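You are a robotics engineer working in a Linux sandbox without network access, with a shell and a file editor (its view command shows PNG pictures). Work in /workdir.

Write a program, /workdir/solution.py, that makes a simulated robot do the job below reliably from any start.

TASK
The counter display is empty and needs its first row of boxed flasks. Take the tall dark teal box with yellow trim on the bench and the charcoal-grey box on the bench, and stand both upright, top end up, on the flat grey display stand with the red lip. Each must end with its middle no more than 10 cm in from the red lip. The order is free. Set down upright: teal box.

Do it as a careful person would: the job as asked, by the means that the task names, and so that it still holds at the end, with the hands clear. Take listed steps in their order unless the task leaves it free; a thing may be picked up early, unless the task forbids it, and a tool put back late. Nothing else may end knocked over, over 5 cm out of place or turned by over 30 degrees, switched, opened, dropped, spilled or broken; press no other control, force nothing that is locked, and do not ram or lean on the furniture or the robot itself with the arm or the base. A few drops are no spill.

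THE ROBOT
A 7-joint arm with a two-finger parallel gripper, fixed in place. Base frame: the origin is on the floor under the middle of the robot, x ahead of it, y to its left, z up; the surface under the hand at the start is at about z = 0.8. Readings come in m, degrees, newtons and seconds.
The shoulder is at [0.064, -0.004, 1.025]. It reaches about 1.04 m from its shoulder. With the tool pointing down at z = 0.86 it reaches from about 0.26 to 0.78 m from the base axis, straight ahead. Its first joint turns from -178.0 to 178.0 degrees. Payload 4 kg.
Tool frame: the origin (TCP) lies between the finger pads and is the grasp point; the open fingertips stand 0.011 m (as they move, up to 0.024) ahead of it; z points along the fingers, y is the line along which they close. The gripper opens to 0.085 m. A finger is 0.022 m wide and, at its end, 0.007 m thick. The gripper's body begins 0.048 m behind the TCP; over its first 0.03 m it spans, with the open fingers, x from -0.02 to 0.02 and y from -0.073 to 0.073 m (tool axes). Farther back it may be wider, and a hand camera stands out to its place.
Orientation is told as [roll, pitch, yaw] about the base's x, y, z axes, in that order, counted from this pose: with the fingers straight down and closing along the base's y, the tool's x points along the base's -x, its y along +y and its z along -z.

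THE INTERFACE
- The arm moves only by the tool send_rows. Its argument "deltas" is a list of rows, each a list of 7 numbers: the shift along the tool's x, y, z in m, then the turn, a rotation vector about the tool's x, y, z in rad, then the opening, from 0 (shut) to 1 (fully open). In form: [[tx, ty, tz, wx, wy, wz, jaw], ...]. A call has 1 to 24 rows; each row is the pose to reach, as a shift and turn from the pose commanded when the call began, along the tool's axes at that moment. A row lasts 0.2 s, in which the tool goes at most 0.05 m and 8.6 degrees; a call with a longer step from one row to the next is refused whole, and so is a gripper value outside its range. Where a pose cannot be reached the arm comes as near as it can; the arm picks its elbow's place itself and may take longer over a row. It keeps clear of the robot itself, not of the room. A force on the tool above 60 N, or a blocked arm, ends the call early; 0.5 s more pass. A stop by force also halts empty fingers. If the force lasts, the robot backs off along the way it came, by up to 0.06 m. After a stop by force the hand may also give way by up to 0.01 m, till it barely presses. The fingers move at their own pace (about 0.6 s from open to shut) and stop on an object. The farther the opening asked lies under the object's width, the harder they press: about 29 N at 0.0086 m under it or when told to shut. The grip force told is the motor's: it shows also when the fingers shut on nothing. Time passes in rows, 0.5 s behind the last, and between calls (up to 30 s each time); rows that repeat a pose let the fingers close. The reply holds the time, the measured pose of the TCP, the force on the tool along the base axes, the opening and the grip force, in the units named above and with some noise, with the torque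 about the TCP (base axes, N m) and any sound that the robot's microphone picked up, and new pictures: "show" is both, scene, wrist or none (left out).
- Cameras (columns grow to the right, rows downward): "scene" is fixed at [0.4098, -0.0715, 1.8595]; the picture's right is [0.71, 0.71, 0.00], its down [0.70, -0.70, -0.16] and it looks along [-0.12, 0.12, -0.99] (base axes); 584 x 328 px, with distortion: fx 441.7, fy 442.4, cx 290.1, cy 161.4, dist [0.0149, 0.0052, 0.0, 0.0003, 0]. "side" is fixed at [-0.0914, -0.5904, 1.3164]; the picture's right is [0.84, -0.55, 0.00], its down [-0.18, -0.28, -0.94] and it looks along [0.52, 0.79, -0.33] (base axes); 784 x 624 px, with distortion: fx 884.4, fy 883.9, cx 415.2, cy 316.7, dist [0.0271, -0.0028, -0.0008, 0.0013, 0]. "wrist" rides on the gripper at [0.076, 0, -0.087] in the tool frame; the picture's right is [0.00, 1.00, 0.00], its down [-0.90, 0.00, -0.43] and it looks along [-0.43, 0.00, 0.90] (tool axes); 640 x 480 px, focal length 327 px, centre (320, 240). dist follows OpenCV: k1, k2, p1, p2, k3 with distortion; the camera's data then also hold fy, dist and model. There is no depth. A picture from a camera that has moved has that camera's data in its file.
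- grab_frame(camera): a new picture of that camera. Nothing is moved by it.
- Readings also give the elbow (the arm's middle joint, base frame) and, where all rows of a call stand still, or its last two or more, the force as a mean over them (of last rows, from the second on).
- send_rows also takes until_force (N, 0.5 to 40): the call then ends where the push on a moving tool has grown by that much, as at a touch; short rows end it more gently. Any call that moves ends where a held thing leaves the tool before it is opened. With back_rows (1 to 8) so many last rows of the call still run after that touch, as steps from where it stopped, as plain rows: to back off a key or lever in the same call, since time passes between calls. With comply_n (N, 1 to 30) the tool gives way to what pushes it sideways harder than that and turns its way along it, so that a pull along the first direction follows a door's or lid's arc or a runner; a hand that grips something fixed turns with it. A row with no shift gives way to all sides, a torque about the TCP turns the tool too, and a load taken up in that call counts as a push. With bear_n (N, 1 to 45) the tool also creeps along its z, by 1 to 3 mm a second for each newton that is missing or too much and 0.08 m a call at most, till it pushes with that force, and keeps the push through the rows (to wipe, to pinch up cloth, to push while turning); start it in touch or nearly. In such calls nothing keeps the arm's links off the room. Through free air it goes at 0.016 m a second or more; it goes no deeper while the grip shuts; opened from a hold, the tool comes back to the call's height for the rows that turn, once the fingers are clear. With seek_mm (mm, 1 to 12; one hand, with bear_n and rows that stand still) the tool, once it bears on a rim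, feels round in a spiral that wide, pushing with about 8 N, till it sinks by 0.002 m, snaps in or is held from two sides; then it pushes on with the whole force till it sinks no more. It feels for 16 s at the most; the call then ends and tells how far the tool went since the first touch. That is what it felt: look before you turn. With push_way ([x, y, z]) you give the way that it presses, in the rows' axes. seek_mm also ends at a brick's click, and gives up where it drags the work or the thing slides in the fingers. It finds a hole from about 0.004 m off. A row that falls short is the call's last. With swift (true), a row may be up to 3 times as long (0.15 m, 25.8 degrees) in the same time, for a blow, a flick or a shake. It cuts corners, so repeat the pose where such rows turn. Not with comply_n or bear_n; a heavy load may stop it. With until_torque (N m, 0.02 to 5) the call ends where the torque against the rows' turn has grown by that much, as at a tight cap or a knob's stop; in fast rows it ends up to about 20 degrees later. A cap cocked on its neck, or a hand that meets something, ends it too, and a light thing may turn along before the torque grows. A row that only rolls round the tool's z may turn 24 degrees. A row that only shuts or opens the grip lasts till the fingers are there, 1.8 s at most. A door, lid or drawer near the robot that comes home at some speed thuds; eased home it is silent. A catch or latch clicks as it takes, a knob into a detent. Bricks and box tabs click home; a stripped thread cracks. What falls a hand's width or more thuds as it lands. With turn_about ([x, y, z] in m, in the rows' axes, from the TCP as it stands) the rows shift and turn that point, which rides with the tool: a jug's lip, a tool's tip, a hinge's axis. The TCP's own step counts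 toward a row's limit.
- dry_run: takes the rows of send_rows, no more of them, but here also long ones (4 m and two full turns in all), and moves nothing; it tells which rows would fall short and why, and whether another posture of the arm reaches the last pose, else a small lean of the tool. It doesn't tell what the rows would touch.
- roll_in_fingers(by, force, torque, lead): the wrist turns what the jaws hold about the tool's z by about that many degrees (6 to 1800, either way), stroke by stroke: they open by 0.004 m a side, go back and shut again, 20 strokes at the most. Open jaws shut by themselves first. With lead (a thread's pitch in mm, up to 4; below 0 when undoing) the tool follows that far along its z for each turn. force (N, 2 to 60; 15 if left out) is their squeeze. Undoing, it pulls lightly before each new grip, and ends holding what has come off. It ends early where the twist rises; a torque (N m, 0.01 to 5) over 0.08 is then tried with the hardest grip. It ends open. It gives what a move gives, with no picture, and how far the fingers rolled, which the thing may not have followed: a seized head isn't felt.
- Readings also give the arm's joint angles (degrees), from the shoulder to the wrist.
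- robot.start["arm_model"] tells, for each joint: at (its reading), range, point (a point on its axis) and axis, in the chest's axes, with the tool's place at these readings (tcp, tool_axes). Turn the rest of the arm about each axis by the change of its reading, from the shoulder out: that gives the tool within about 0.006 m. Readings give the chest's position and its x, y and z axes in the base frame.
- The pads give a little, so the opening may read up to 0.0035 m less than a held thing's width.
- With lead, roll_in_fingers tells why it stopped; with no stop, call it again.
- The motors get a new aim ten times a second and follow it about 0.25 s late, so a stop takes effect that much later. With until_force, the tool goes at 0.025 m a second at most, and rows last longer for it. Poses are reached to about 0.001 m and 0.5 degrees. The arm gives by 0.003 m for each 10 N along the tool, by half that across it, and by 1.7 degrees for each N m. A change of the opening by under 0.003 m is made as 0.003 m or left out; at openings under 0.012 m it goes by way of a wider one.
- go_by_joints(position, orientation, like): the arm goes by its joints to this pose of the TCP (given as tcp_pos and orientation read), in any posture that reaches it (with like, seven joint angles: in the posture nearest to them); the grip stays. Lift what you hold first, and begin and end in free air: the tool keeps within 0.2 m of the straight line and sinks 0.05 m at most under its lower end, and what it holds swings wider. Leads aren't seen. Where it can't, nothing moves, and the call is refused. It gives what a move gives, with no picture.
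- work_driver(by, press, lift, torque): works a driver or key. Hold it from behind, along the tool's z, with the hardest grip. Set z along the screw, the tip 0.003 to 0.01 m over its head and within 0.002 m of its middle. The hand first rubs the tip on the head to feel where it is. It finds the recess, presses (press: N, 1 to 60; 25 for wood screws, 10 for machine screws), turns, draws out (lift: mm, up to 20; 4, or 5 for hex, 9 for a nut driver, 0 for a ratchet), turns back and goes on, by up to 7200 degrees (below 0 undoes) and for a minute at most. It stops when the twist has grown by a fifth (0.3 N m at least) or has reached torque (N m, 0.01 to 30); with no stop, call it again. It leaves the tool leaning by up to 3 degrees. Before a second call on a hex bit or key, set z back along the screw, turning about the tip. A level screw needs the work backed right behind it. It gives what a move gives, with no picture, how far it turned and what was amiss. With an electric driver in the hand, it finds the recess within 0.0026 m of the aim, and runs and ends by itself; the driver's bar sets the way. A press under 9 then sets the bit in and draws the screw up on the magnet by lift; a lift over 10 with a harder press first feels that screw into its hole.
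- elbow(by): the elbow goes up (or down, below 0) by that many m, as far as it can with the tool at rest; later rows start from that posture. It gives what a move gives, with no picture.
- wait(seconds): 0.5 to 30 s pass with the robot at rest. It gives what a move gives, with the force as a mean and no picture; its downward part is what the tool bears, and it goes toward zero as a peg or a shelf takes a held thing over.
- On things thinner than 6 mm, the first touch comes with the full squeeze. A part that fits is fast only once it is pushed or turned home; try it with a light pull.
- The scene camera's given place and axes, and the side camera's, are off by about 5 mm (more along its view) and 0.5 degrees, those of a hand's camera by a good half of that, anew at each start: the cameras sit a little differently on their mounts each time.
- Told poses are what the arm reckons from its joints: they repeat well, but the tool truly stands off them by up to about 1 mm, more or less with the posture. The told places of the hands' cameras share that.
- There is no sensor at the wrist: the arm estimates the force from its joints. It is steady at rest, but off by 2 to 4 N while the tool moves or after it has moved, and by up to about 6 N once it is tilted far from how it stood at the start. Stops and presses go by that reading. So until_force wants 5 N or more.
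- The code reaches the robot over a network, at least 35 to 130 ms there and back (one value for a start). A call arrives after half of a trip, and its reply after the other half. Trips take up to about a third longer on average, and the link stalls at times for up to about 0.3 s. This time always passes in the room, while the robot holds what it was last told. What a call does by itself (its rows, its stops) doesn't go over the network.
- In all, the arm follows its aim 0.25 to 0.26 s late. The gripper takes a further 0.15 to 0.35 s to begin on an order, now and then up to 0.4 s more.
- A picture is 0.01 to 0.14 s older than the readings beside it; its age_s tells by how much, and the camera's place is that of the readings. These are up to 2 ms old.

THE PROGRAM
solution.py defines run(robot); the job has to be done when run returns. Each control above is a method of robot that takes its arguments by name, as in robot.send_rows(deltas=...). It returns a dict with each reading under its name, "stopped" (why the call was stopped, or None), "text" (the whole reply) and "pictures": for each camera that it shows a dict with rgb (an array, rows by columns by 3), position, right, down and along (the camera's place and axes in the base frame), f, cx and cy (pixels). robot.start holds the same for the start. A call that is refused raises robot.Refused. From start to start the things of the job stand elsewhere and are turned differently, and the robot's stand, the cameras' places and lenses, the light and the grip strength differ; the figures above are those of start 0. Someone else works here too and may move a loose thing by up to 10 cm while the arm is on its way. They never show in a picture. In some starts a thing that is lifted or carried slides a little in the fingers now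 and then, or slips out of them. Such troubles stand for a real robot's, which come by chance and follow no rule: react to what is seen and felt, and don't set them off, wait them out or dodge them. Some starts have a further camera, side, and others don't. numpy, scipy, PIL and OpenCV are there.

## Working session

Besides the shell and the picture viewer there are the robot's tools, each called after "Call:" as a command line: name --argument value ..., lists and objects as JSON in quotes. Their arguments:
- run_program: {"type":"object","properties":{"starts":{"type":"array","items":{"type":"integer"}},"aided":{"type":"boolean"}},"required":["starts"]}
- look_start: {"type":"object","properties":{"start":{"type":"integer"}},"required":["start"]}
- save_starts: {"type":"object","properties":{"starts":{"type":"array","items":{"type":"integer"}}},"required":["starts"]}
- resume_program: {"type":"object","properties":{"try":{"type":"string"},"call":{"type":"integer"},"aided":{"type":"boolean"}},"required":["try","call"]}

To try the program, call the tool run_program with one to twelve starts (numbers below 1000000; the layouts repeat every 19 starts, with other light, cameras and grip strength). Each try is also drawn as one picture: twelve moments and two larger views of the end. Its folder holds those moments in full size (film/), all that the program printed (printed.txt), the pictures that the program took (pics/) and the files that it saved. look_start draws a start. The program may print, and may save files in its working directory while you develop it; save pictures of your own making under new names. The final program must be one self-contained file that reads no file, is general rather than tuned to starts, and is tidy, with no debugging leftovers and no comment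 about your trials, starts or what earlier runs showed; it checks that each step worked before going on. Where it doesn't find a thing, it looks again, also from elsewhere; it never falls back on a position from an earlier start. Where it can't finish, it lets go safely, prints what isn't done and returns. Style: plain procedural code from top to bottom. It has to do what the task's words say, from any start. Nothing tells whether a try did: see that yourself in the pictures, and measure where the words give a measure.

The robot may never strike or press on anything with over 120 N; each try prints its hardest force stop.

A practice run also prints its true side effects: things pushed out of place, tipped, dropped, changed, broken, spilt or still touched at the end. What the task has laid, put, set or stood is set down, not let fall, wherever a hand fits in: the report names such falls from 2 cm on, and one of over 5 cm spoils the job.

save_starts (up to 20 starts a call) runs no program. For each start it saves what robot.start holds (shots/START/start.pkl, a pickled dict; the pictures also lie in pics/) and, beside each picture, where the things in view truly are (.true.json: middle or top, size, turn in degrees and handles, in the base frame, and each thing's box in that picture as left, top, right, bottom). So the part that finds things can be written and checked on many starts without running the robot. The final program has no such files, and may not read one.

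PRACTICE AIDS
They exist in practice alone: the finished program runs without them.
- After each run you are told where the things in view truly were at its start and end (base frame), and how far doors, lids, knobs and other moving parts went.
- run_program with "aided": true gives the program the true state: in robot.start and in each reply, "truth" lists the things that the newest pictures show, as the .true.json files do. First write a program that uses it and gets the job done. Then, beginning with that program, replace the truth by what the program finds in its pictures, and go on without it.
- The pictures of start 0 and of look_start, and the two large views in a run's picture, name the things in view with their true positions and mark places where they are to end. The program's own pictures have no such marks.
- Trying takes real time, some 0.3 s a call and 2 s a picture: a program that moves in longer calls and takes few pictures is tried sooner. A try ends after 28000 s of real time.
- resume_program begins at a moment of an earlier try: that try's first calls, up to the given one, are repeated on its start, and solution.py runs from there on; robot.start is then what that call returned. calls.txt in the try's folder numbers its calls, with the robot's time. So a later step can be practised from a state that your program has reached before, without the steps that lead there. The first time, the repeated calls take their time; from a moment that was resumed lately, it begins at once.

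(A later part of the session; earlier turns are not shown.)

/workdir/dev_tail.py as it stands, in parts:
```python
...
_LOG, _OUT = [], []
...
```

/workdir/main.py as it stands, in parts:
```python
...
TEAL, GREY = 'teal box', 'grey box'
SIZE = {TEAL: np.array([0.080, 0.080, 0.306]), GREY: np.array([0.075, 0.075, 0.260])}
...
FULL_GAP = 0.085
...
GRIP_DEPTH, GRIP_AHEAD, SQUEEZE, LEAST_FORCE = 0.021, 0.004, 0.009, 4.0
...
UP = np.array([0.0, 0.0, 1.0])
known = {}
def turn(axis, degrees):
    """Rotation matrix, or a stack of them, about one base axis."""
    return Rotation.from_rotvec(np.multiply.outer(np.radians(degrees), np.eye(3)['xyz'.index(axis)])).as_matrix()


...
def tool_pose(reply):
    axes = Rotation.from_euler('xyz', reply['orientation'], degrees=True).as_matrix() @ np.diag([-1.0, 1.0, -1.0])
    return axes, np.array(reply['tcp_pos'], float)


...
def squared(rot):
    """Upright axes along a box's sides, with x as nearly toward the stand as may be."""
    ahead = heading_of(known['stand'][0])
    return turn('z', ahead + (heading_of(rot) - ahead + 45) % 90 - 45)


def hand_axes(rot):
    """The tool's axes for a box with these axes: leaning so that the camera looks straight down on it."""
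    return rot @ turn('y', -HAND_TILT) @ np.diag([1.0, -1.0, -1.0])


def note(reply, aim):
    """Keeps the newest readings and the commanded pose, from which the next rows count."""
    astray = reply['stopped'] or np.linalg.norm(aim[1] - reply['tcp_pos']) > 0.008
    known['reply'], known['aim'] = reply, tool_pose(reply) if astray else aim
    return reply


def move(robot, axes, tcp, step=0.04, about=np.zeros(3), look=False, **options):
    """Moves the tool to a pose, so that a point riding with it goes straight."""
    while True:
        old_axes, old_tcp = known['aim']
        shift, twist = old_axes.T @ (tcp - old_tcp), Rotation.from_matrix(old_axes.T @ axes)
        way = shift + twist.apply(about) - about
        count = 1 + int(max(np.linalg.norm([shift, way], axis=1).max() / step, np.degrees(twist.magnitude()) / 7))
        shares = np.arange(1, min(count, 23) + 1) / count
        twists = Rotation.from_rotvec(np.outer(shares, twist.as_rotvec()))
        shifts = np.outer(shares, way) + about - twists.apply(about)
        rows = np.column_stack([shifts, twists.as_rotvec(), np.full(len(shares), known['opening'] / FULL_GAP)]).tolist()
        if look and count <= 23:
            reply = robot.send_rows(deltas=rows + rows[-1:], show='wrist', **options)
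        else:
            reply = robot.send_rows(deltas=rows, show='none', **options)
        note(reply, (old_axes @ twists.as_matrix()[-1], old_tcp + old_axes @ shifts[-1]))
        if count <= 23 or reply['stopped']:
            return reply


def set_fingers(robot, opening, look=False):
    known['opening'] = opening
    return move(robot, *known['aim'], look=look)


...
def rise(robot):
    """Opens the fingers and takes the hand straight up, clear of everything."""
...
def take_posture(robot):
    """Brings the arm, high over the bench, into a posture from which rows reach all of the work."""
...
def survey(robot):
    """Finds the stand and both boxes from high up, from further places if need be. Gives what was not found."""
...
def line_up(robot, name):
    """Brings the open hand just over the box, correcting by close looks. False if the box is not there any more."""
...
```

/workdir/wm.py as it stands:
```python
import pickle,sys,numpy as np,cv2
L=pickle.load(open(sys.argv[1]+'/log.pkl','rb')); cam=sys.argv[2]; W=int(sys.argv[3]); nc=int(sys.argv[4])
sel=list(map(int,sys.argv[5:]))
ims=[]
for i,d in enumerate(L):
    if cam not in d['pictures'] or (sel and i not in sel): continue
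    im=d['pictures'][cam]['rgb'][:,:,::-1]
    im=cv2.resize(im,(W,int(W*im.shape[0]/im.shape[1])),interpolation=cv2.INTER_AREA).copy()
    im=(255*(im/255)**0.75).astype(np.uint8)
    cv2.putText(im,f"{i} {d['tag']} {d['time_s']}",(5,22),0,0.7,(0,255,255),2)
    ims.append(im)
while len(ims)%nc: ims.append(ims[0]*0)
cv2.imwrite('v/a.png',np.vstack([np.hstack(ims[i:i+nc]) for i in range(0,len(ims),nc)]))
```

```bash
cd /workdir && cut -c1-200 runs/007_start5/out.txt | grep -v held_top
```

```text
0 <module> 0.0 [0.4654,0.1947,1.1482] F [0.0,0.0,0.0] 0.0853 0.0  [([0.48,0.2,0.953],0),([0.37,-0.176,0.93],0)]
- take_posture 1.6 [0.4651,0.1946,1.2445] F [0.8,0.5,-1.8] 0.0853 0.0  
- take_posture 8.5 [0.3596,-0.1198,1.3301] F [0.6,0.4,-1.0] 0.0853 0.0  
1 survey 9.4 [0.3597,-0.1197,1.3301] F [0.6,0.5,-0.9] 0.0853 0.0  [([0.48,0.2,0.953],0),([0.37,-0.176,0.93],0)]
2 survey 11.6 [0.5503,0.0807,1.3298] F [0.3,-1.2,-0.2] 0.0853 0.1  [([0.48,0.2,0.953],0),([0.37,-0.176,0.93],0)]
3 survey 13.8 [0.3598,0.2402,1.3295] F [0.8,-0.6,0.1] 0.0853 0.0  [([0.48,0.2,0.953],0),([0.37,-0.176,0.93],0)]
  calibrate: 0.90 [-0.0018 -0.0009  0.0021]
  find_stand: 0.93 0.0 [0.584 0.102 0.8  ]
  find_box: teal box 0.58 -0.9 lean 0 [0.4803 0.1997 0.953 ]
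  find_box: grey box 0.70 -9.8 lean 0 [ 0.3715 -0.1759  0.9309]
4 line_up 18.0 [0.4842,0.199,1.2243] F [0.8,-0.6,-2.1] 0.0853 0.0  [([0.48,0.2,0.953],0),([0.37,-0.176,0.93],0)]
  refine_box: 0.81 0.4 [0.4796 0.1998 0.9524]
5 line_up 19.5 [0.4832,0.1994,1.1347] F [0.7,-0.2,0.8] 0.0853 0.0  [([0.48,0.2,0.953],0),([0.37,-0.176,0.93],0)]
  refine_box: 0.80 0.1 [0.4792 0.1998 0.9535]
- grip 20.4 [0.4834,0.1998,1.1297] F [0.5,0.1,-0.2] 0.0853 0.1  
- grip 22.8 [0.483,0.2003,1.0844] F [0.3,0.4,1.9] 0.0853 0.0  
6 grip 24.2 [0.4833,0.1998,1.0853] F [-0.6,1.2,2.2] 0.0788 23.8  [([0.48,0.2,0.953],0),([0.37,-0.176,0.93],0)]
7 carry 25.4 [0.4823,0.1992,1.0974] F [-0.4,0.3,-5.7] 0.0788 23.8  [([0.479,0.199,0.965],0),([0.37,-0.176,0.93],0)]
  check_hold: True slid 0.0 swung 0.0 foot [-0.1055  0.0977  0.0121]
8 carry 26.9 [0.5199,0.1908,1.0962] F [1.3,0.7,-5.4] 0.0788 24.0  [([0.517,0.19,0.964],0),([0.37,-0.176,0.93],0)]
  check_hold: True slid 0.0 swung 0.0 foot [-0.0679  0.0893  0.0109]
  find_stand: 0.90 0.0 [0.584 0.102 0.8  ]
9 carry 28.8 [0.5198,0.1912,1.1303] F [1.1,-0.9,-5.9] 0.0788 24.0  [([0.517,0.191,0.998],0),([0.37,-0.176,0.93],0)]
  check_hold: True slid 0.0 swung 0.0 foot [-0.0675  0.0897  0.045 ]
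10 carry 30.6 [0.6555,0.1911,1.13] F [0.1,-0.3,-4.9] 0.0788 24.2  [([0.653,0.19,0.998],0),([0.37,-0.176,0.93],0)]
  check_hold: True slid 0.0 swung 0.0 foot [0.0682 0.09   0.0447]
11 set_down 33.2 [0.6558,0.1912,1.1072] F [0.8,-0.8,-2.4] 0.0788 23.3 ['stopped in row 8: the force on the tool changed by as much as was aske'] [([0.653,0.191,0.975],0),([0.37,-0.176,0.93],0)]
  check_hold: True slid 0.0 swung 0.0 foot [0.068  0.0901 0.0219]
- rise 34.6 [0.6559,0.1912,1.1075] F [1.3,-0.2,-0.5] 0.0853 0.0  
- rise 36.5 [0.6557,0.1913,1.2195] F [1.5,-1.4,-1.1] 0.0853 0.1  
  shelve: teal box
12 survey 39.1 [0.3597,0.24,1.3303] F [0.4,0.0,-0.3] 0.0853 0.0  [([0.653,0.19,0.975],0),([0.37,-0.176,0.93],0)]
13 survey 41.4 [0.5503,0.0799,1.3301] F [0.0,0.6,-0.1] 0.0853 0.0  [([0.653,0.19,0.975],0),([0.37,-0.176,0.93],0)]
14 survey 43.6 [0.3598,-0.1199,1.3303] F [0.7,0.1,-0.8] 0.0853 0.0  [([0.653,0.19,0.975],0),([0.37,-0.176,0.93],0)]
  calibrate: 0.89 [-0.0016 -0.0013  0.0019]
  find_stand: 1.06 0.0 [0.584 0.102 0.8  ]
  find_box: teal box 0.51 -0.1 lean 0 [0.6537 0.1912 0.9744]
  find_box: grey box 0.70 -9.8 lean 0 [ 0.3712 -0.1758  0.9314]
15 line_up 48.0 [0.3741,-0.1764,1.1788] F [1.3,0.5,-1.0] 0.0853 0.1  [([0.653,0.19,0.975],0),([0.37,-0.176,0.93],0)]
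  refine_box: 0.82 -9.6 [ 0.3705 -0.1764  0.9285]
16 line_up 49.6 [0.3743,-0.1768,1.089] F [0.7,-0.5,-0.5] 0.0853 0.1  [([0.653,0.19,0.975],0),([0.37,-0.176,0.93],0)]
  refine_box: 0.85 -9.6 [ 0.3699 -0.1763  0.9283]
- grip 50.6 [0.3734,-0.1761,1.0843] F [0.7,-0.1,-0.3] 0.0853 0.1  
- grip 53.0 [0.3731,-0.1762,1.0387] F [1.4,-0.4,2.1] 0.0853 0.0  
17 grip 54.8 [0.3727,-0.177,1.0392] F [0.9,0.6,0.4] 0.072 16.7  [([0.653,0.19,0.975],0),([0.37,-0.176,0.93],0)]
18 carry 56.0 [0.3726,-0.1763,1.0506] F [0.8,-1.2,-2.9] 0.072 15.9  [([0.653,0.19,0.975],0),([0.369,-0.176,0.942],0)]
  check_hold: True slid 0.0 swung 0.0 foot [-0.2151 -0.2778  0.0114]
19 carry 57.6 [0.3974,-0.1444,1.0506] F [0.1,-1.7,-3.4] 0.072 16.2  [([0.653,0.19,0.975],0),([0.394,-0.144,0.942],0)]
  check_hold: True slid 0.0 swung 0.0 foot [-0.1903 -0.2459  0.0114]
20 carry 59.2 [0.4213,-0.1137,1.0513] F [-1.3,-2.4,-3.4] 0.072 16.2  [([0.653,0.19,0.975],0),([0.418,-0.113,0.942],0)]
  check_hold: True slid 0.0 swung 0.0 foot [-0.1664 -0.2149  0.0121]
21 carry 60.8 [0.446,-0.0817,1.051] F [-0.2,-1.2,-2.8] 0.072 16.8  [([0.653,0.19,0.975],0),([0.442,-0.081,0.942],0)]
  check_hold: True slid 0.0 swung 0.0 foot [-0.1417 -0.1834  0.0118]
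22 carry 62.4 [0.4702,-0.0502,1.0513] F [0.1,-2.3,-3.5] 0.072 16.6  [([0.653,0.19,0.975],0),([0.468,-0.05,0.942],0)]
  check_hold: True slid 0.0 swung 0.0 foot [-0.1164 -0.1529  0.0121]
23 carry 64.0 [0.4946,-0.0186,1.0511] F [-0.1,-2.2,-2.8] 0.072 15.9  [([0.653,0.19,0.975],0),([0.492,-0.019,0.942],0)]
  check_hold: True slid 0.0 swung 0.0 foot [-0.0923 -0.1214  0.0119]
24 carry 65.6 [0.5193,0.0127,1.0513] F [0.5,-2.0,-2.5] 0.072 16.4  [([0.653,0.19,0.975],0),([0.516,0.012,0.942],0)]
  check_hold: True slid 0.0 swung 0.0 foot [-0.0684 -0.0902  0.0121]
  find_stand: 0.67 0.0 [0.584 0.104 0.8  ]
25 carry 67.4 [0.5194,0.0127,1.0843] F [0.7,0.0,-3.9] 0.072 16.5  [([0.653,0.19,0.975],0),([0.516,0.013,0.975],0)]
  check_hold: True slid 0.0 swung 0.0 foot [-0.0679 -0.0902  0.0451]
26 carry 69.4 [0.6555,0.0126,1.084] F [-1.5,-0.5,-3.2] 0.072 16.3  [([0.653,0.19,0.975],0),([0.652,0.012,0.975],0)]
  check_hold: True slid 0.0 swung 0.0 foot [ 0.0682 -0.0903  0.0448]
27 set_down 72.0 [0.6559,0.0127,1.0613] F [0.4,-1.1,-1.7] 0.072 16.2 ['stopped in row 8: the force on the tool changed by as much as was aske'] [([0.653,0.19,0.975],0),([0.652,0.012,0.952],0)]
  check_hold: True slid 0.0 swung 0.0 foot [ 0.0682 -0.0902  0.0221]
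- rise 73.4 [0.6563,0.0129,1.0615] F [0.3,-1.2,0.1] 0.0853 0.1  
- rise 75.5 [0.6554,0.0123,1.22] F [-0.7,0.5,-2.1] 0.0853 0.1  
  shelve: grey box
28 survey 78.1 [0.3591,-0.1204,1.3292] F [-0.6,0.2,-0.9] 0.0853 0.0  [([0.653,0.19,0.975],0),([0.653,0.012,0.952],0)]
29 survey 80.5 [0.5489,0.0799,1.3294] F [1.7,-1.1,-1.2] 0.0853 0.0  [([0.653,0.19,0.975],0),([0.653,0.012,0.952],0)]
30 survey 82.6 [0.3585,0.2395,1.3296] F [1.0,-0.2,-1.6] 0.0853 0.1  [([0.653,0.19,0.975],0),([0.653,0.012,0.952],0)]
  calibrate: 0.90 [-0.0021 -0.0015  0.0019]
  find_stand: 0.69 0.0 [0.584 0.1   0.8  ]
  find_box: teal box 0.55 -0.2 lean 0 [0.6532 0.1916 0.9748]
  find_box: grey box 0.71 1.5 lean 0 [0.6547 0.0139 0.9507]
```

View /workdir/runs/007_start5/film.png

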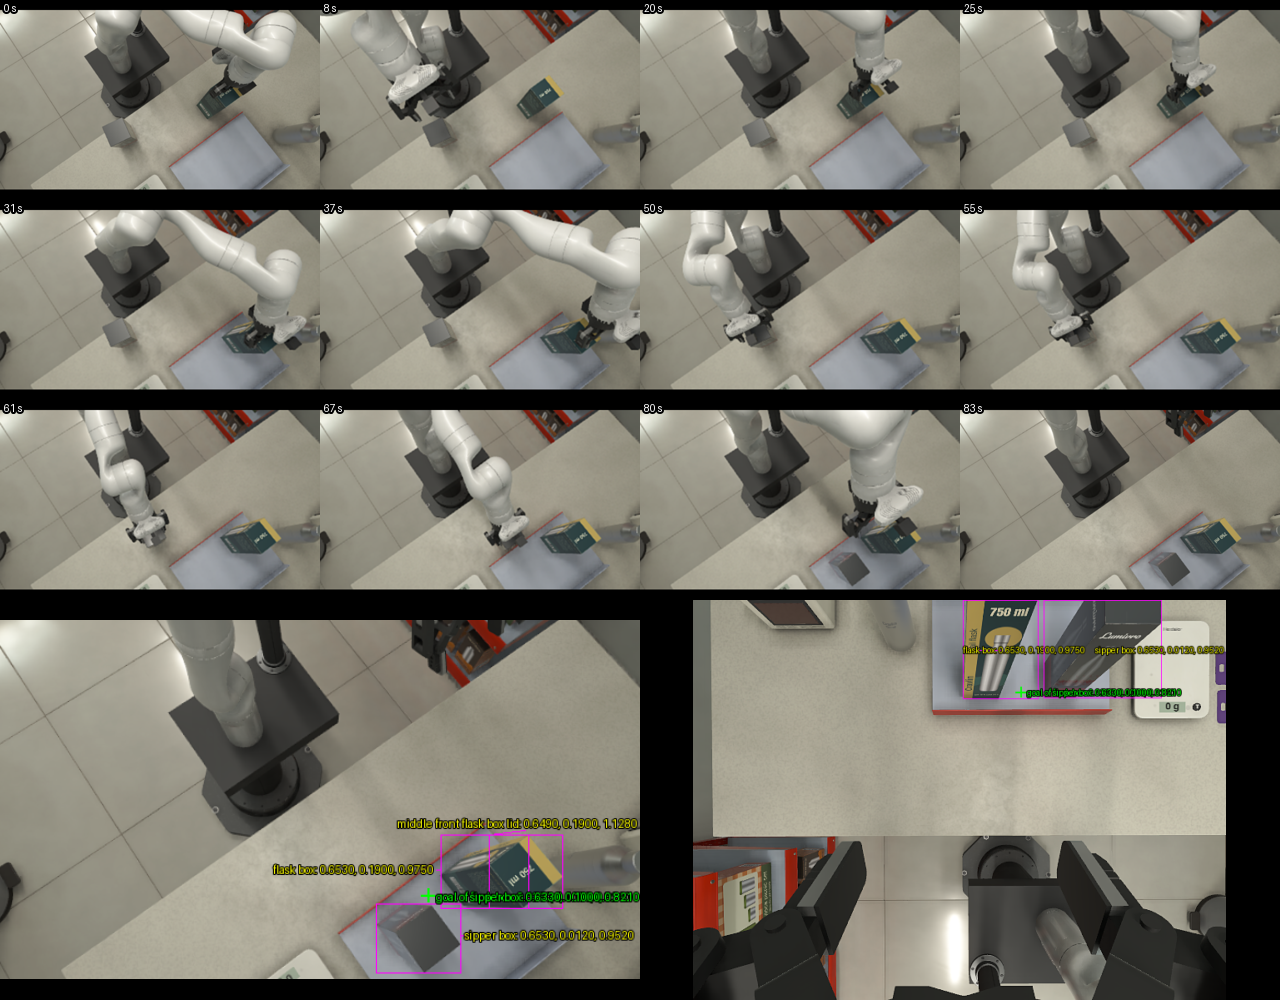

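```bash
cd /workdir && python - <<'E'
s=open('main.py').read()
old=s[s.index("def note(reply, aim):"):s.index("def move(robot")]
new='''def note(reply, aim):
    """Keeps the newest readings and the commanded pose, from which the next rows count."""
    astray = reply['stopped'] and "on the row's line" not in reply['text']
    known['reply'] = reply
    known['aim'] = tool_pose(reply) if astray or np.linalg.norm(aim[1] - reply['tcp_pos']) > 0.012 else aim
    return reply


'''
s=s.replace(old,new)
old=s[s.index("        rows = np.column_stack([shifts"):s.index("def set_fingers")]
new='''        rows = np.column_stack([shifts, twists.as_rotvec(), 0 * shares + known['opening'] / FULL_GAP]).tolist()
        if look and count <= 23:
            reply = robot.send_rows(deltas=rows + rows[-1:], show='wrist', **options)
        else:
            reply = robot.send_rows(deltas=rows, show='none', **options)
        gone = old_axes @ shifts[-1]
        if reply['stopped']:
            gone *= np.clip(gone @ (reply['tcp_pos'] - old_tcp) / (gone @ gone + 1e-12), 0, 1)
        note(reply, (old_axes @ twists.as_matrix()[-1], old_tcp + gone))
        if count <= 23 or reply['stopped']:
            return reply


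'''
s=s.replace(old,new)
open('main.py','w').write(s)
E
cat main.py dev_tail.py > solution.py
cat > rep.py <<'E'
import sys,glob,re
for f in sorted(glob.glob('runs/%s_*/out.txt'%sys.argv[1])):
    L=open(f).read().split('\n'); ev=[]; prev=None
    for i,l in enumerate(L):
        m=re.match(r'  check_hold: (\w+) slid (\S+) swung (\S+) foot \[(.*)\]',l)
        if m and (m[1]=='False' or (m[2],m[3])!=(prev or ('0.0','0.0'))):
            x=list(map(float,m[4].split())); ev.append('%s s%s w%s @x%.0f z%.0f'%('' if m[1]=='True' else 'LOST',m[2],m[3],1000*x[0],1000*x[2]))
        if m: prev=(m[2],m[3])
        if l.startswith('  shelve'): ev.append('|'+l[10:14]+'|'); prev=None
        m=re.match(r'\d+ (carry|set_down) (\S+) \S+ F \S+ \S+ (\S+)',l)
        if m and float(m[3])<4: ev.append('F0')
        if 'thud' in l: ev.append('THUD')
    g=lambda k,j:[float(l.split()[j]) for l in L if l.startswith('  '+k)] or [9]
    print(f[5:-8],'teal %.2f grey %.2f ref %.2f held %.2f'%(min(g('find_box: teal',3)),min(g('find_box: grey',3)),min(g('refine_box',1)),min(g('held_top',1))),' '.join(ev))
E
```

```text
(no output)
```

Call:
run_program --starts '[1,6,9,10,16,20,21,22,23,24,25,26]' --aided true

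```text
start 1: the program ran to its end; ended at 87 s after 39 calls; force stops 0; side effects: none; picture: runs/008_start1/film.png
truly, at the start (base frame, m): flask box middle [0.48, 0.25, 0.953], turned -90.0 degrees; front of the counter display stand top [0.633, 0.15, 0.821], turned 0.0 degrees; sipper box middle [0.335, -0.108, 0.93], turned -177.0 degrees; kitchen scale tare button middle [0.594, -0.25, 0.819], slid to -0.0 (shut 0.0, open 0.002); toothbrush pack middle [0.6, -0.429, 0.807], turned 0.0 degrees; kitchen scale middle [0.68, -0.195, 0.809], turned -90.0 degrees
truly, at the end (base frame, m): flask box middle [0.655, 0.24, 0.975], turned -90.0 degrees; front of the counter display stand top [0.633, 0.15, 0.821], turned 0.0 degrees; sipper box middle [0.651, 0.06, 0.952], turned 180.0 degrees; middle front flask box lid middle [0.651, 0.24, 1.128], turned to -0.0 degrees (shut 0.0, open 170.0)
truly, parts that move: kitchen scale tare button slides from 0 (shut) to 2 (open) mm: -0 at the start, -0 to -0 on the way, -0 at the end; middle front flask box lid turns from 0 (shut) to 170 (open) degrees: -0 at the start, -0 to -0 on the way, -0 at the end
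The teal box stands upright on the stand, 7.3 cm in from the lip.
The grey box stands upright on the stand, 7.1 cm in from the lip.

start 6: the program ran to its end; ended at 103 s after 47 calls; force stops 0; side effects: none; picture: runs/008_start6/film.png
truly, at the start (base frame, m): flask box middle [0.43, 0.25, 0.953], turned -90.0 degrees; front of the counter display stand top [0.583, 0.15, 0.821], turned 0.0 degrees; sipper box middle [0.395, 0.017, 0.93], turned -26.0 degrees; middle front flask box lid middle [0.426, 0.25, 1.106], turned to -0.0 degrees (shut 0.0, open 170.0); flask cap middle [0.715, 0.425, 1.069], turned -90.0 degrees
truly, at the end (base frame, m): flask box middle [0.602, 0.24, 0.975], turned -90.0 degrees; front of the counter display stand top [0.583, 0.15, 0.821], turned 0.0 degrees; sipper box middle [0.602, 0.063, 0.952], turned 0.0 degrees
truly, parts that move: middle front flask box lid turns from 0 (shut) to 170 (open) degrees: -0 at the start, -0 to 0.1 on the way, -0 at the end; kitchen scale tare button slides from 0 (shut) to 2 (open) mm: -0 at the start, -0 to -0 on the way, -0 at the end
The teal box stands upright on the stand, 6.9 cm in from the lip.
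The grey box stands upright on the stand, 6.9 cm in from the lip.

start 9: the program ran to its end; ended at 83 s after 37 calls; force stops 0; side effects: none; picture: runs/008_start9/film.png
truly, at the start (base frame, m): flask box middle [0.53, 0.15, 0.953], turned -90.0 degrees; front of the counter display stand top [0.683, 0.05, 0.821], turned 0.0 degrees; sipper box middle [0.534, -0.082, 0.93], turned 81.0 degrees; middle front flask box lid middle [0.526, 0.15, 1.106], turned to -0.0 degrees (shut 0.0, open 170.0); flask cap middle [0.815, 0.325, 1.069], turned -90.0 degrees
truly, at the end (base frame, m): flask box middle [0.713, 0.137, 0.975], turned -90.0 degrees; front of the counter display stand top [0.683, 0.05, 0.821], turned 0.0 degrees; sipper box middle [0.7, -0.04, 0.952], turned 90.0 degrees; middle front flask box lid middle [0.709, 0.137, 1.128], turned to -0.0 degrees (shut 0.0, open 170.0)
truly, parts that move: middle front flask box lid turns from 0 (shut) to 170 (open) degrees: -0 at the start, -0 to 0.2 on the way, -0 at the end; kitchen scale tare button slides from 0 (shut) to 2 (open) mm: -0 at the start, -0 to -0 on the way, -0 at the end
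The teal box stands upright on the stand, 8.0 cm in from the lip.
The grey box stands upright on the stand, 6.8 cm in from the lip.

start 10: the program ran to its end; ended at 96 s after 41 calls; force stops 0; side effects: upper box tipped; upper box was dropped, not set down; sipper box was let fall 5 cm into its place; picture: runs/008_start10/film.png
truly, at the start (base frame, m): flask box middle [0.48, 0.25, 0.953], turned -90.0 degrees; front of the counter display stand top [0.633, 0.15, 0.821], turned 0.0 degrees; sipper box middle [0.374, 0.235, 0.93], turned -173.0 degrees; middle front flask box lid middle [0.476, 0.25, 1.106], turned to -0.0 degrees (shut 0.0, open 170.0)
truly, at the end (base frame, m): flask box middle [0.655, 0.239, 0.975], turned -90.0 degrees; front of the counter display stand top [0.633, 0.15, 0.821], turned 0.0 degrees; sipper box middle [0.553, 0.145, 0.866], turned -180.0 degrees; middle front flask box lid middle [0.651, 0.239, 1.128], turned to -0.0 degrees (shut 0.0, open 170.0); flask cap middle [0.765, 0.425, 1.069], turned -90.0 degrees; bottle cap middle [0.95, 0.1, 1.075], turned -90.0 degrees
truly, parts that move: middle front flask box lid turns from 0 (shut) to 170 (open) degrees: -0 at the start, -0 to 0.4 on the way, -0 at the end; print key slides from 0 (shut) to 2 (open) mm: -0 at the start, -0 to -0 on the way, -0 at the end
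Not done: the grey box was not found.
The teal box stands upright on the stand, 7.1 cm in from the lip.

start 16: the program ran to its end; ended at 133 s after 57 calls; force stops 0; side effects: none; picture: runs/008_start16/film.png
truly, at the start (base frame, m): flask box middle [0.48, 0.15, 0.953], turned -90.0 degrees; front of the counter display stand top [0.633, 0.05, 0.821], turned 0.0 degrees; sipper box middle [0.49, -0.043, 0.93], turned -51.0 degrees; middle front flask box lid middle [0.476, 0.15, 1.106], turned to -0.0 degrees (shut 0.0, open 170.0); flask cap middle [0.765, 0.325, 1.069], turned -90.0 degrees
truly, at the end (base frame, m): flask box middle [0.653, 0.138, 0.975], turned -90.0 degrees; front of the counter display stand top [0.633, 0.05, 0.821], turned 0.0 degrees; sipper box middle [0.651, -0.042, 0.952], turned -90.0 degrees; middle front flask box lid middle [0.649, 0.138, 1.128], turned to -0.0 degrees (shut 0.0, open 170.0)
truly, parts that move: middle front flask box lid turns from 0 (shut) to 170 (open) degrees: -0 at the start, -0 to -0 on the way, -0 at the end; print key slides from 0 (shut) to 2 (open) mm: -0 at the start, -0 to -0 on the way, -0 at the end; kitchen scale tare button slides from 0 (shut) to 2 (open) mm: -0 at the start, -0 to -0 on the way, -0 at the end
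The teal box stands upright on the stand, 7.1 cm in from the lip.
The grey box stands upright on the stand, 6.9 cm in from the lip.

start 20: the program ran to its end; ended at 87 s after 40 calls; force stops 0; side effects: none; picture: runs/008_start20/film.png
truly, at the start (base frame, m): flask box middle [0.48, 0.25, 0.953], turned -90.0 degrees; front of the counter display stand top [0.633, 0.15, 0.821], turned 0.0 degrees; sipper box middle [0.335, -0.108, 0.93], turned -177.0 degrees; middle front flask box lid middle [0.476, 0.25, 1.106], turned to -0.0 degrees (shut 0.0, open 170.0); kitchen scale tare button middle [0.594, -0.25, 0.819], slid to -0.0 (shut 0.0, open 0.002); counter display stand middle [0.72, 0.15, 0.836], turned -90.0 degrees; kitchen scale middle [0.68, -0.195, 0.809], turned -90.0 degrees
truly, at the end (base frame, m): flask box middle [0.651, 0.241, 0.975], turned -89.0 degrees; front of the counter display stand top [0.633, 0.15, 0.821], turned 0.0 degrees; sipper box middle [0.651, 0.061, 0.952], turned 180.0 degrees
truly, parts that move: middle front flask box lid turns from 0 (shut) to 170 (open) degrees: -0 at the start, -0 to -0 on the way, -0 at the end; kitchen scale tare button slides from 0 (shut) to 2 (open) mm: -0 at the start, -0 to -0 on the way, -0 at the end
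The teal box stands upright on the stand, 7.0 cm in from the lip.
The grey box stands upright on the stand, 7.0 cm in from the lip.

start 21: the program ran to its end; ended at 112 s after 49 calls; force stops 0; side effects: none; picture: runs/008_start21/film.png
truly, at the start (base frame, m): flask box middle [0.53, 0.25, 0.953], turned -90.0 degrees; front of the counter display stand top [0.683, 0.15, 0.821], turned 0.0 degrees; sipper box middle [0.55, -0.052, 0.93], turned -18.0 degrees; middle front flask box lid middle [0.526, 0.25, 1.106], turned to -0.0 degrees (shut 0.0, open 170.0)
truly, at the end (base frame, m): flask box middle [0.703, 0.242, 0.975], turned -90.0 degrees; front of the counter display stand top [0.683, 0.15, 0.821], turned 0.0 degrees; sipper box middle [0.7, 0.065, 0.952], turned 0.0 degrees
truly, parts that move: middle front flask box lid turns from 0 (shut) to 170 (open) degrees: -0 at the start, -0 to 0.2 on the way, -0 at the end; print key slides from 0 (shut) to 2 (open) mm: -0 at the start, -0 to -0 on the way, -0 at the end; kitchen scale tare button slides from 0 (shut) to 2 (open) mm: -0 at the start, -0 to -0 on the way, -0 at the end
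The teal box stands upright on the stand, 6.9 cm in from the lip.
The grey box stands upright on the stand, 6.9 cm in from the lip.

start 22: the program ran to its end; ended at 84 s after 38 calls; force stops 0; side effects: none; picture: runs/008_start22/film.png
truly, at the start (base frame, m): flask box middle [0.48, 0.2, 0.953], turned -90.0 degrees; front of the counter display stand top [0.633, 0.1, 0.821], turned 0.0 degrees; sipper box middle [0.45, -0.128, 0.93], turned -78.0 degrees; middle front flask box lid middle [0.476, 0.2, 1.106], turned to -0.0 degrees (shut 0.0, open 170.0)
truly, at the end (base frame, m): flask box middle [0.653, 0.185, 0.975], turned -90.0 degrees; front of the counter display stand top [0.633, 0.1, 0.821], turned 0.0 degrees; sipper box middle [0.649, 0.007, 0.952], turned -90.0 degrees; middle front flask box lid middle [0.649, 0.185, 1.128], turned to -0.0 degrees (shut 0.0, open 170.0)
truly, parts that move: middle front flask box lid turns from 0 (shut) to 170 (open) degrees: -0 at the start, -0 to 0.3 on the way, -0 at the end; kitchen scale tare button slides from 0 (shut) to 2 (open) mm: -0 at the start, -0 to -0 on the way, -0 at the end
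The teal box stands upright on the stand, 7.1 cm in from the lip.
The grey box stands upright on the stand, 6.7 cm in from the lip.

start 23: the program ran to its end; ended at 92 s after 41 calls; force stops 0; side effects: none; picture: runs/008_start23/film.png
truly, at the start (base frame, m): flask box middle [0.43, 0.2, 0.953], turned -90.0 degrees; front of the counter display stand top [0.583, 0.1, 0.821], turned 0.0 degrees; sipper box middle [0.304, 0.182, 0.93], turned 49.0 degrees; middle front flask box lid middle [0.426, 0.2, 1.106], turned to -0.0 degrees (shut 0.0, open 170.0); kitchen scale tare button middle [0.544, -0.3, 0.819], slid to -0.0 (shut 0.0, open 0.002)
truly, at the end (base frame, m): flask box middle [0.606, 0.188, 0.975], turned -90.0 degrees; front of the counter display stand top [0.583, 0.1, 0.821], turned 0.0 degrees; sipper box middle [0.605, 0.008, 0.952], turned 90.0 degrees; middle front flask box lid middle [0.602, 0.188, 1.128], turned to -0.0 degrees (shut 0.0, open 170.0)
truly, parts that move: middle front flask box lid turns from 0 (shut) to 170 (open) degrees: -0 at the start, -0 to -0 on the way, -0 at the end; kitchen scale tare button slides from 0 (shut) to 2 (open) mm: -0 at the start, -0 to -0 on the way, -0 at the end; print key slides from 0 (shut) to 2 (open) mm: -0 at the start, -0 to -0 on the way, -0 at the end
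The teal box stands upright on the stand, 7.2 cm in from the lip.
The grey box stands upright on the stand, 7.1 cm in from the lip.

start 24: the program ran to its end; ended at 112 s after 51 calls; force stops 0; side effects: none; picture: runs/008_start24/film.png
truly, at the start (base frame, m): flask box middle [0.48, 0.2, 0.953], turned -90.0 degrees; front of the counter display stand top [0.633, 0.1, 0.821], turned 0.0 degrees; sipper box middle [0.37, -0.176, 0.93], turned 170.0 degrees; middle front flask box lid middle [0.476, 0.2, 1.106], turned to -0.0 degrees (shut 0.0, open 170.0); kitchen scale tare button middle [0.594, -0.3, 0.819], slid to -0.0 (shut 0.0, open 0.002); kitchen scale middle [0.68, -0.245, 0.809], turned -90.0 degrees
truly, at the end (base frame, m): flask box middle [0.653, 0.191, 0.975], turned -90.0 degrees; front of the counter display stand top [0.633, 0.1, 0.821], turned 0.0 degrees; sipper box middle [0.655, 0.013, 0.952], turned -180.0 degrees; middle front flask box lid middle [0.649, 0.191, 1.128], turned to -0.0 degrees (shut 0.0, open 170.0)
truly, parts that move: middle front flask box lid turns from 0 (shut) to 170 (open) degrees: -0 at the start, -0 to 0.2 on the way, -0 at the end; kitchen scale tare button slides from 0 (shut) to 2 (open) mm: -0 at the start, -0 to -0 on the way, -0 at the end; print key slides from 0 (shut) to 2 (open) mm: -0 at the start, -0 to -0 on the way, -0 at the end
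The teal box stands upright on the stand, 7.1 cm in from the lip.
The grey box stands upright on the stand, 7.3 cm in from the lip.

start 25: the program ran to its end; ended at 80 s after 36 calls; force stops 0; side effects: none; picture: runs/008_start25/film.png
truly, at the start (base frame, m): flask box middle [0.43, 0.25, 0.953], turned -90.0 degrees; front of the counter display stand top [0.583, 0.15, 0.821], turned 0.0 degrees; sipper box middle [0.395, 0.017, 0.93], turned -26.0 degrees; middle front flask box lid middle [0.426, 0.25, 1.106], turned to -0.0 degrees (shut 0.0, open 170.0)
truly, at the end (base frame, m): flask box middle [0.606, 0.241, 0.975], turned -90.0 degrees; front of the counter display stand top [0.583, 0.15, 0.821], turned 0.0 degrees; sipper box middle [0.602, 0.062, 0.952], turned 0.0 degrees
truly, parts that move: middle front flask box lid turns from 0 (shut) to 170 (open) degrees: -0 at the start, -0 to 0.5 on the way, -0 at the end; kitchen scale tare button slides from 0 (shut) to 2 (open) mm: -0 at the start, -0 to -0 on the way, -0 at the end
The teal box stands upright on the stand, 7.2 cm in from the lip.
The grey box stands upright on the stand, 7.0 cm in from the lip.

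start 26: the program ran to its end; ended at 86 s after 38 calls; force stops 0; side effects: none; picture: runs/008_start26/film.png
truly, at the start (base frame, m): flask box middle [0.43, 0.252, 0.953], turned -90.0 degrees; front of the counter display stand top [0.583, 0.15, 0.821], turned 0.0 degrees; sipper box middle [0.434, -0.099, 0.93], turned 79.0 degrees; middle front flask box lid middle [0.426, 0.255, 1.107], turned to -0.0 degrees (shut 0.0, open 170.0); flask cap middle [0.715, 0.425, 1.069], turned -90.0 degrees; steel flask middle [0.715, 0.425, 0.939], turned -90.0 degrees
truly, at the end (base frame, m): flask box middle [0.609, 0.237, 0.975], turned -90.0 degrees; front of the counter display stand top [0.583, 0.15, 0.821], turned 0.0 degrees; sipper box middle [0.602, 0.056, 0.952], turned 90.0 degrees; middle front flask box lid middle [0.605, 0.237, 1.128], turned to -0.0 degrees (shut 0.0, open 170.0)
truly, parts that move: middle front flask box lid turns from 0 (shut) to 170 (open) degrees: -0 at the start, -0 to 0.2 on the way, -0 at the end; print key slides from 0 (shut) to 2 (open) mm: -0 at the start, -0 to -0 on the way, -0 at the end; kitchen scale tare button slides from 0 (shut) to 2 (open) mm: -0 at the start, -0 to -0 on the way, -0 at the end
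The teal box stands upright on the stand, 7.6 cm in from the lip.
The grey box stands upright on the stand, 6.9 cm in from the lip.
```

```bash
cd /workdir && python rep.py 008
```

```text
008_start1 teal 0.58 grey 0.72 ref 0.76 held 0.75 |teal|  s23.2 w-0.0 @x67 z22 |grey|
008_start10 teal 0.34 grey 0.17 ref 0.72 held 0.68  s4.9 w-0.0 @x-69 z7 |teal|  s-3.1 w-16.5 @x-62 z22  s-2.0 w-21.9 @x-36 z21 |grey|
008_start16 teal 0.45 grey 0.66 ref 0.75 held 0.66  s13.8 w-0.0 @x-101 z1 |teal|  s14.8 w-0.0 @x-99 z-0 |teal| |teal| |grey|
008_start20 teal 0.53 grey 0.57 ref 0.77 held 0.79 |teal| |grey|
008_start21 teal 0.55 grey 0.73 ref 0.75 held 0.79  s13.9 w0.0 @x-72 z0 |teal|  s4.2 w0.0 @x69 z42 |teal| |grey|
008_start22 teal 0.45 grey 0.81 ref 0.81 held 0.82  s5.6 w0.0 @x67 z39 |teal|  s21.2 w0.0 @x70 z24 |grey|
008_start23 teal 0.41 grey 0.52 ref 0.76 held 0.71 |teal|  s-2.6 w-0.0 @x68 z47 |grey|
008_start24 teal 0.48 grey 0.72 ref 0.78 held 0.78  s12.7 w-0.0 @x-104 z-0 |teal|  s5.9 w-0.0 @x68 z39 |teal|  s7.0 w-0.0 @x69 z38 |grey|
008_start25 teal 0.77 grey 0.76 ref 0.70 held 0.71  s3.5 w-0.0 @x68 z42 |teal| |grey|
008_start26 teal 0.71 grey 0.66 ref 0.64 held 0.73  s7.2 w-0.0 @x67 z38 |teal| |grey|
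008_start6 teal 0.77 grey 0.71 ref 0.77 held 0.78 |teal|  s10.2 w-0.0 @x-102 z1 |grey| |grey|
008_start9 teal 0.51 grey 0.74 ref 0.80 held 0.69  s6.2 w-2.7 @x81 z39 |teal| |grey|
```

```bash
cd /workdir && cut -c1-220 runs/008_start10/out.txt | sed -n '/shelve: teal/,$p' | sed -n '8,60p'; head -4 runs/008_start26/out.txt | cut -c1-200; python wm.py runs/008_start10 wrist 400 4 17 18 19 20 21 22 23 24 25 26 27 28
```

```text
  find_box: grey box 0.85 6.9 lean 0 [0.3741 0.2368 0.9287]
15 line_up 51.4 [0.3784,0.2373,1.1793] F [-0.8,1.1,0.7] 0.0851 0.0  [([0.655,0.239,0.975],0),([0.374,0.235,0.93],0)]
  refine_box: 0.72 6.8 [0.3742 0.2351 0.9289]
16 line_up 52.9 [0.3777,0.2356,1.0885] F [-0.3,0.2,0.3] 0.0851 0.1  [([0.655,0.239,0.975],0),([0.374,0.235,0.93],0)]
  refine_box: 0.85 6.8 [0.3738 0.2351 0.9282]
- grip 53.9 [0.378,0.2356,1.0845] F [0.6,1.1,1.0] 0.0851 0.1  
- grip 56.2 [0.3777,0.2352,1.0393] F [-1.1,0.3,0.4] 0.0851 0.0  
17 grip 58.1 [0.3778,0.2353,1.04] F [-1.4,0.7,1.1] 0.0721 21.7  [([0.655,0.239,0.975],0),([0.374,0.235,0.93],0)]
  held_top: 0.92 lean 0.7
18 carry 59.4 [0.3776,0.2351,1.0526] F [-0.3,1.8,-2.8] 0.0721 22.4  [([0.655,0.239,0.975],0),([0.374,0.235,0.943],0)]
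  held_top: 0.92 lean 0.4
  check_hold: True slid 0.0 swung 0.0 foot [-0.2079  0.0852  0.0126]
19 carry 61.0 [0.4056,0.1998,1.0521] F [-0.6,1.2,-3.4] 0.0721 21.8  [([0.655,0.239,0.975],0),([0.402,0.2,0.942],0)]
  held_top: 0.93 lean 0.4
  check_hold: True slid 0.0 swung 0.0 foot [-0.1799  0.0503  0.0121]
20 carry 62.6 [0.4337,0.1644,1.0517] F [-1.4,0.5,-2.1] 0.0721 21.6  [([0.655,0.239,0.975],0),([0.43,0.164,0.942],0)]
  held_top: 0.90 lean 0.5
  check_hold: True slid 0.0 swung 0.0 foot [-0.1523  0.0153  0.0117]
21 carry 65.0 [0.4621,0.1302,1.0521] F [-0.9,2.2,0.1] 0.0707 20.6  [([0.655,0.239,0.975],0),([0.442,0.13,0.93],1)]
  held_top: 0.68 lean 16.3
  check_hold: True slid -3.1 swung -16.5 foot [-0.0623 -0.0151  0.0222]
22 set_down 67.0 [0.529,0.1348,1.0588] F [-0.8,1.2,-4.0] 0.0707 19.9  [([0.655,0.239,0.975],0),([0.476,0.132,0.947],16)]
  held_top: 0.70 lean 5.6
  check_hold: True slid -2.0 swung -21.9 foot [-0.0356 -0.0138  0.0214]
23 set_down 68.3 [0.5281,0.136,1.0591] F [-0.8,1.2,-2.8] 0.0707 20.1  [([0.655,0.239,0.975],0),([0.464,0.132,0.953],22)]
  held_top: 0.72 lean 1.9
  check_hold: True slid -2.0 swung -21.9 foot [-0.0592 -0.0147  0.0211]
24 set_down 70.7 [0.5291,0.1362,1.0403] F [0.8,1.1,-2.9] 0.0707 19.8 ['stopped in row 8: the force on the tool changed by as much as was aske'] [([0.655,0.239,0.975],0),([0.465,0.132,0.935],22)]
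  held_top: 0.80 lean 2.0
  check_hold: True slid -2.0 swung -21.9 foot [-0.0586 -0.0145  0.0023]
- rise 72.1 [0.5286,0.136,1.0406] F [1.1,0.9,0.2] 0.0851 0.0  
- rise 74.5 [0.5295,0.1361,1.2197] F [-0.7,1.2,-0.5] 0.0851 0.1  
  shelve: grey box
25 survey 76.5 [0.3617,0.2404,1.3313] F [0.3,1.9,-0.4] 0.0851 0.1  [([0.655,0.239,0.975],0),([0.56,0.145,0.867],76)]
26 survey 78.8 [0.552,0.0805,1.3296] F [-0.8,1.4,0.1] 0.0851 0.0  [([0.655,0.239,0.975],0),([0.557,0.145,0.866],77)]
27 survey 80.9 [0.3613,-0.1198,1.3313] F [-0.2,1.3,0.4] 0.0851 0.1  [([0.655,0.239,0.975],0),([0.554,0.145,0.866],77)]
  calibrate: 0.86 [-0.0001 -0.0019  0.0036]
  find_stand: 0.67 0.0 [0.584 0.152 0.8  ]
  find_box: teal box 0.34 -1.0 lean 0 [0.6548 0.2387 0.9753]
  find_box: grey box 0.18 -0.7 lean 0 [0.2643 0.1219 0.9317]
28 survey 86.2 [0.3015,0.0603,1.3312] F [-0.5,1.2,0.7] 0.0851 0.0  [([0.655,0.239,0.975],0),([0.553,0.145,0.866],77)]
29 survey 89.2 [0.5016,-0.2801,1.3307] F [-0.4,1.4,1.0] 0.0851 0.1  [([0.655,0.239,0.975],0),([0.553,0.145,0.866],77)]
30 survey 91.3 [0.6219,-0.0798,1.3295] F [0.2,1.2,-0.3] 0.0851 0.1  [([0.655,0.239,0.975],0),([0.553,0.145,0.866],77)]
31 survey 96.0 [0.5935,0.1989,1.3278] F [-0.5,0.8,1.0] 0.0851 0.0  [([0.655,0.239,0.975],0),([0.553,0.145,0.866],77)]
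  calibrate: 0.86 [ 0.0003 -0.0018  0.0034]
  find_stand: 0.80 0.0 [0.584 0.15  0.8  ]
  find_box: teal box 0.59 -0.5 lean 0 [0.6552 0.2389 0.9747]
  find_box: grey box 0.17 0.5 lean 0 [0.2632 0.0392 0.9296]
0 <module> 0.0 [0.3921,0.3186,1.1249] F [-0.2,-0.2,0.5] 0.0851 0.0  [([0.43,0.252,0.953],1),([0.434,-0.099,0.93],0)]
- take_posture 3.1 [0.3908,0.3166,1.2493] F [-1.6,-0.4,0.6] 0.0851 0.1  
- take_posture 9.5 [0.3598,-0.1196,1.3301] F [-0.6,-0.1,0.1] 0.0851 0.1  
1 survey 10.5 [0.3599,-0.1196,1.3301] F [-0.6,-0.2,0.1] 0.0851 0.1  [([0.43,0.25,0.953],0),([0.434,-0.099,0.93],0)]
```

View /workdir/v/a.png

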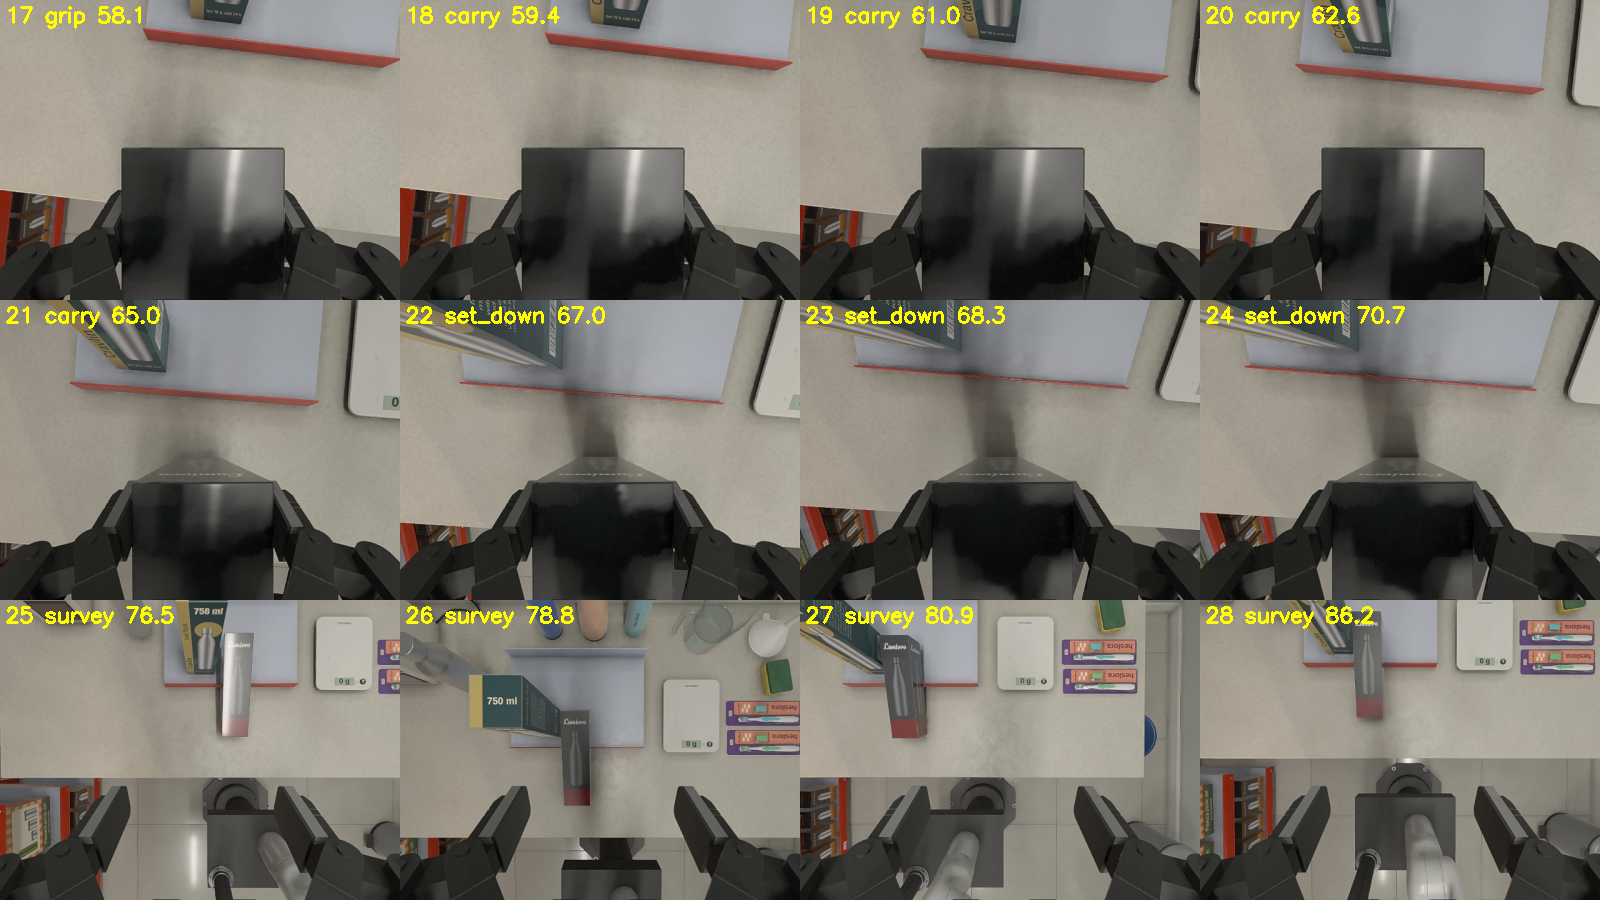

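```bash
cd /workdir && cat > dev_poses.py <<'E'


def _run(robot):
    known.clear()
    known.update(opening=FULL_GAP, mount=(0.0, np.zeros(3)), boxes={})
    note(robot.start, tool_pose(robot.start))
    take_posture(robot)
    survey(robot)
    rng = np.random.default_rng(int(1e4 * robot.start['tcp_pos'][0]))
    for name in SIZE:
        def sample():
            for k in range(13):
                pitch = 0 if k == 0 else rng.uniform(-25, 25) if k % 2 else rng.normal(0, 2)
                dx = 0.004 if k == 0 else rng.uniform(-0.008, 0.036) if k % 4 in (2, 3) else rng.normal(0.004, 0.002)
                depth = 0.021 if k == 0 else rng.uniform(-0.004, 0.019 - 0.0005 * abs(pitch))
                T = {t['name']: t for t in known['reply']['truth']}
                t = T.get('flask box' if name == TEAL else 'sipper box')
                if t:
                    rot, top = squared(turn('z', t['yaw'])), np.array(t['centre']) + UP * SIZE[name][2] / 2
                axes, tcp = hand_axes(rot @ turn('y', pitch)), top + rot @ [dx, 0, -depth]
                if move(robot, axes, np.r_[tcp[:2], top[2] + 0.035])['stopped']: continue
                if not move(robot, axes, tcp, 0.02)['stopped']:
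                    set_fingers(robot, SIZE[name][1] - SQUEEZE, look=True)
                    _LOG[-1]['info'] = (name, k, rot, top)
                    truth = known['reply']['truth']
                set_fingers(robot, FULL_GAP)
                move(robot, axes, np.r_[tcp[:2], top[2] + 0.035], 0.03)
                known['reply']['truth'] = truth
        if line_up(robot, name):
            sample()
        rise(robot)
E
cat main.py dev_tail.py dev_poses.py > solution.py; python - <<'E'
import pickle
L=pickle.load(open('/workdir/runs/008_start10/log.pkl','rb')); print(L[31]['text'][:900])
E
```

```text
time_s: 96.0
tcp_pos: [0.5935, 0.1989, 1.3278]
orientation: [0.1, 25.4, 179.9]
wrist_force: [-0.5, 0.8, 1.0]
moment: [-0.08, -0.12, -0.16]
finger_gap: 0.0851
grip_force: 0.0
joint angles: [25.8, 36.9, -20.0, 2.5, 31.8, 117.4, -19.0]
elbow: [0.288, 0.1041, 1.3629]
out of reach, approached as far as the arm can: row 8 (row 8: joint 4, 6 at its end (1 is at the shoulder); short by 0.013 m and 1.0 degrees)
joints allow a turn about the tool's z of: [150.0, -190.0]
chest position: [0.0001, -0.0, 1.0249]
chest axes: [[1.0, 0.0001, 0.0], [-0.0001, 1.0, 0.0], [0.0, 0.0, 1.0]]
```

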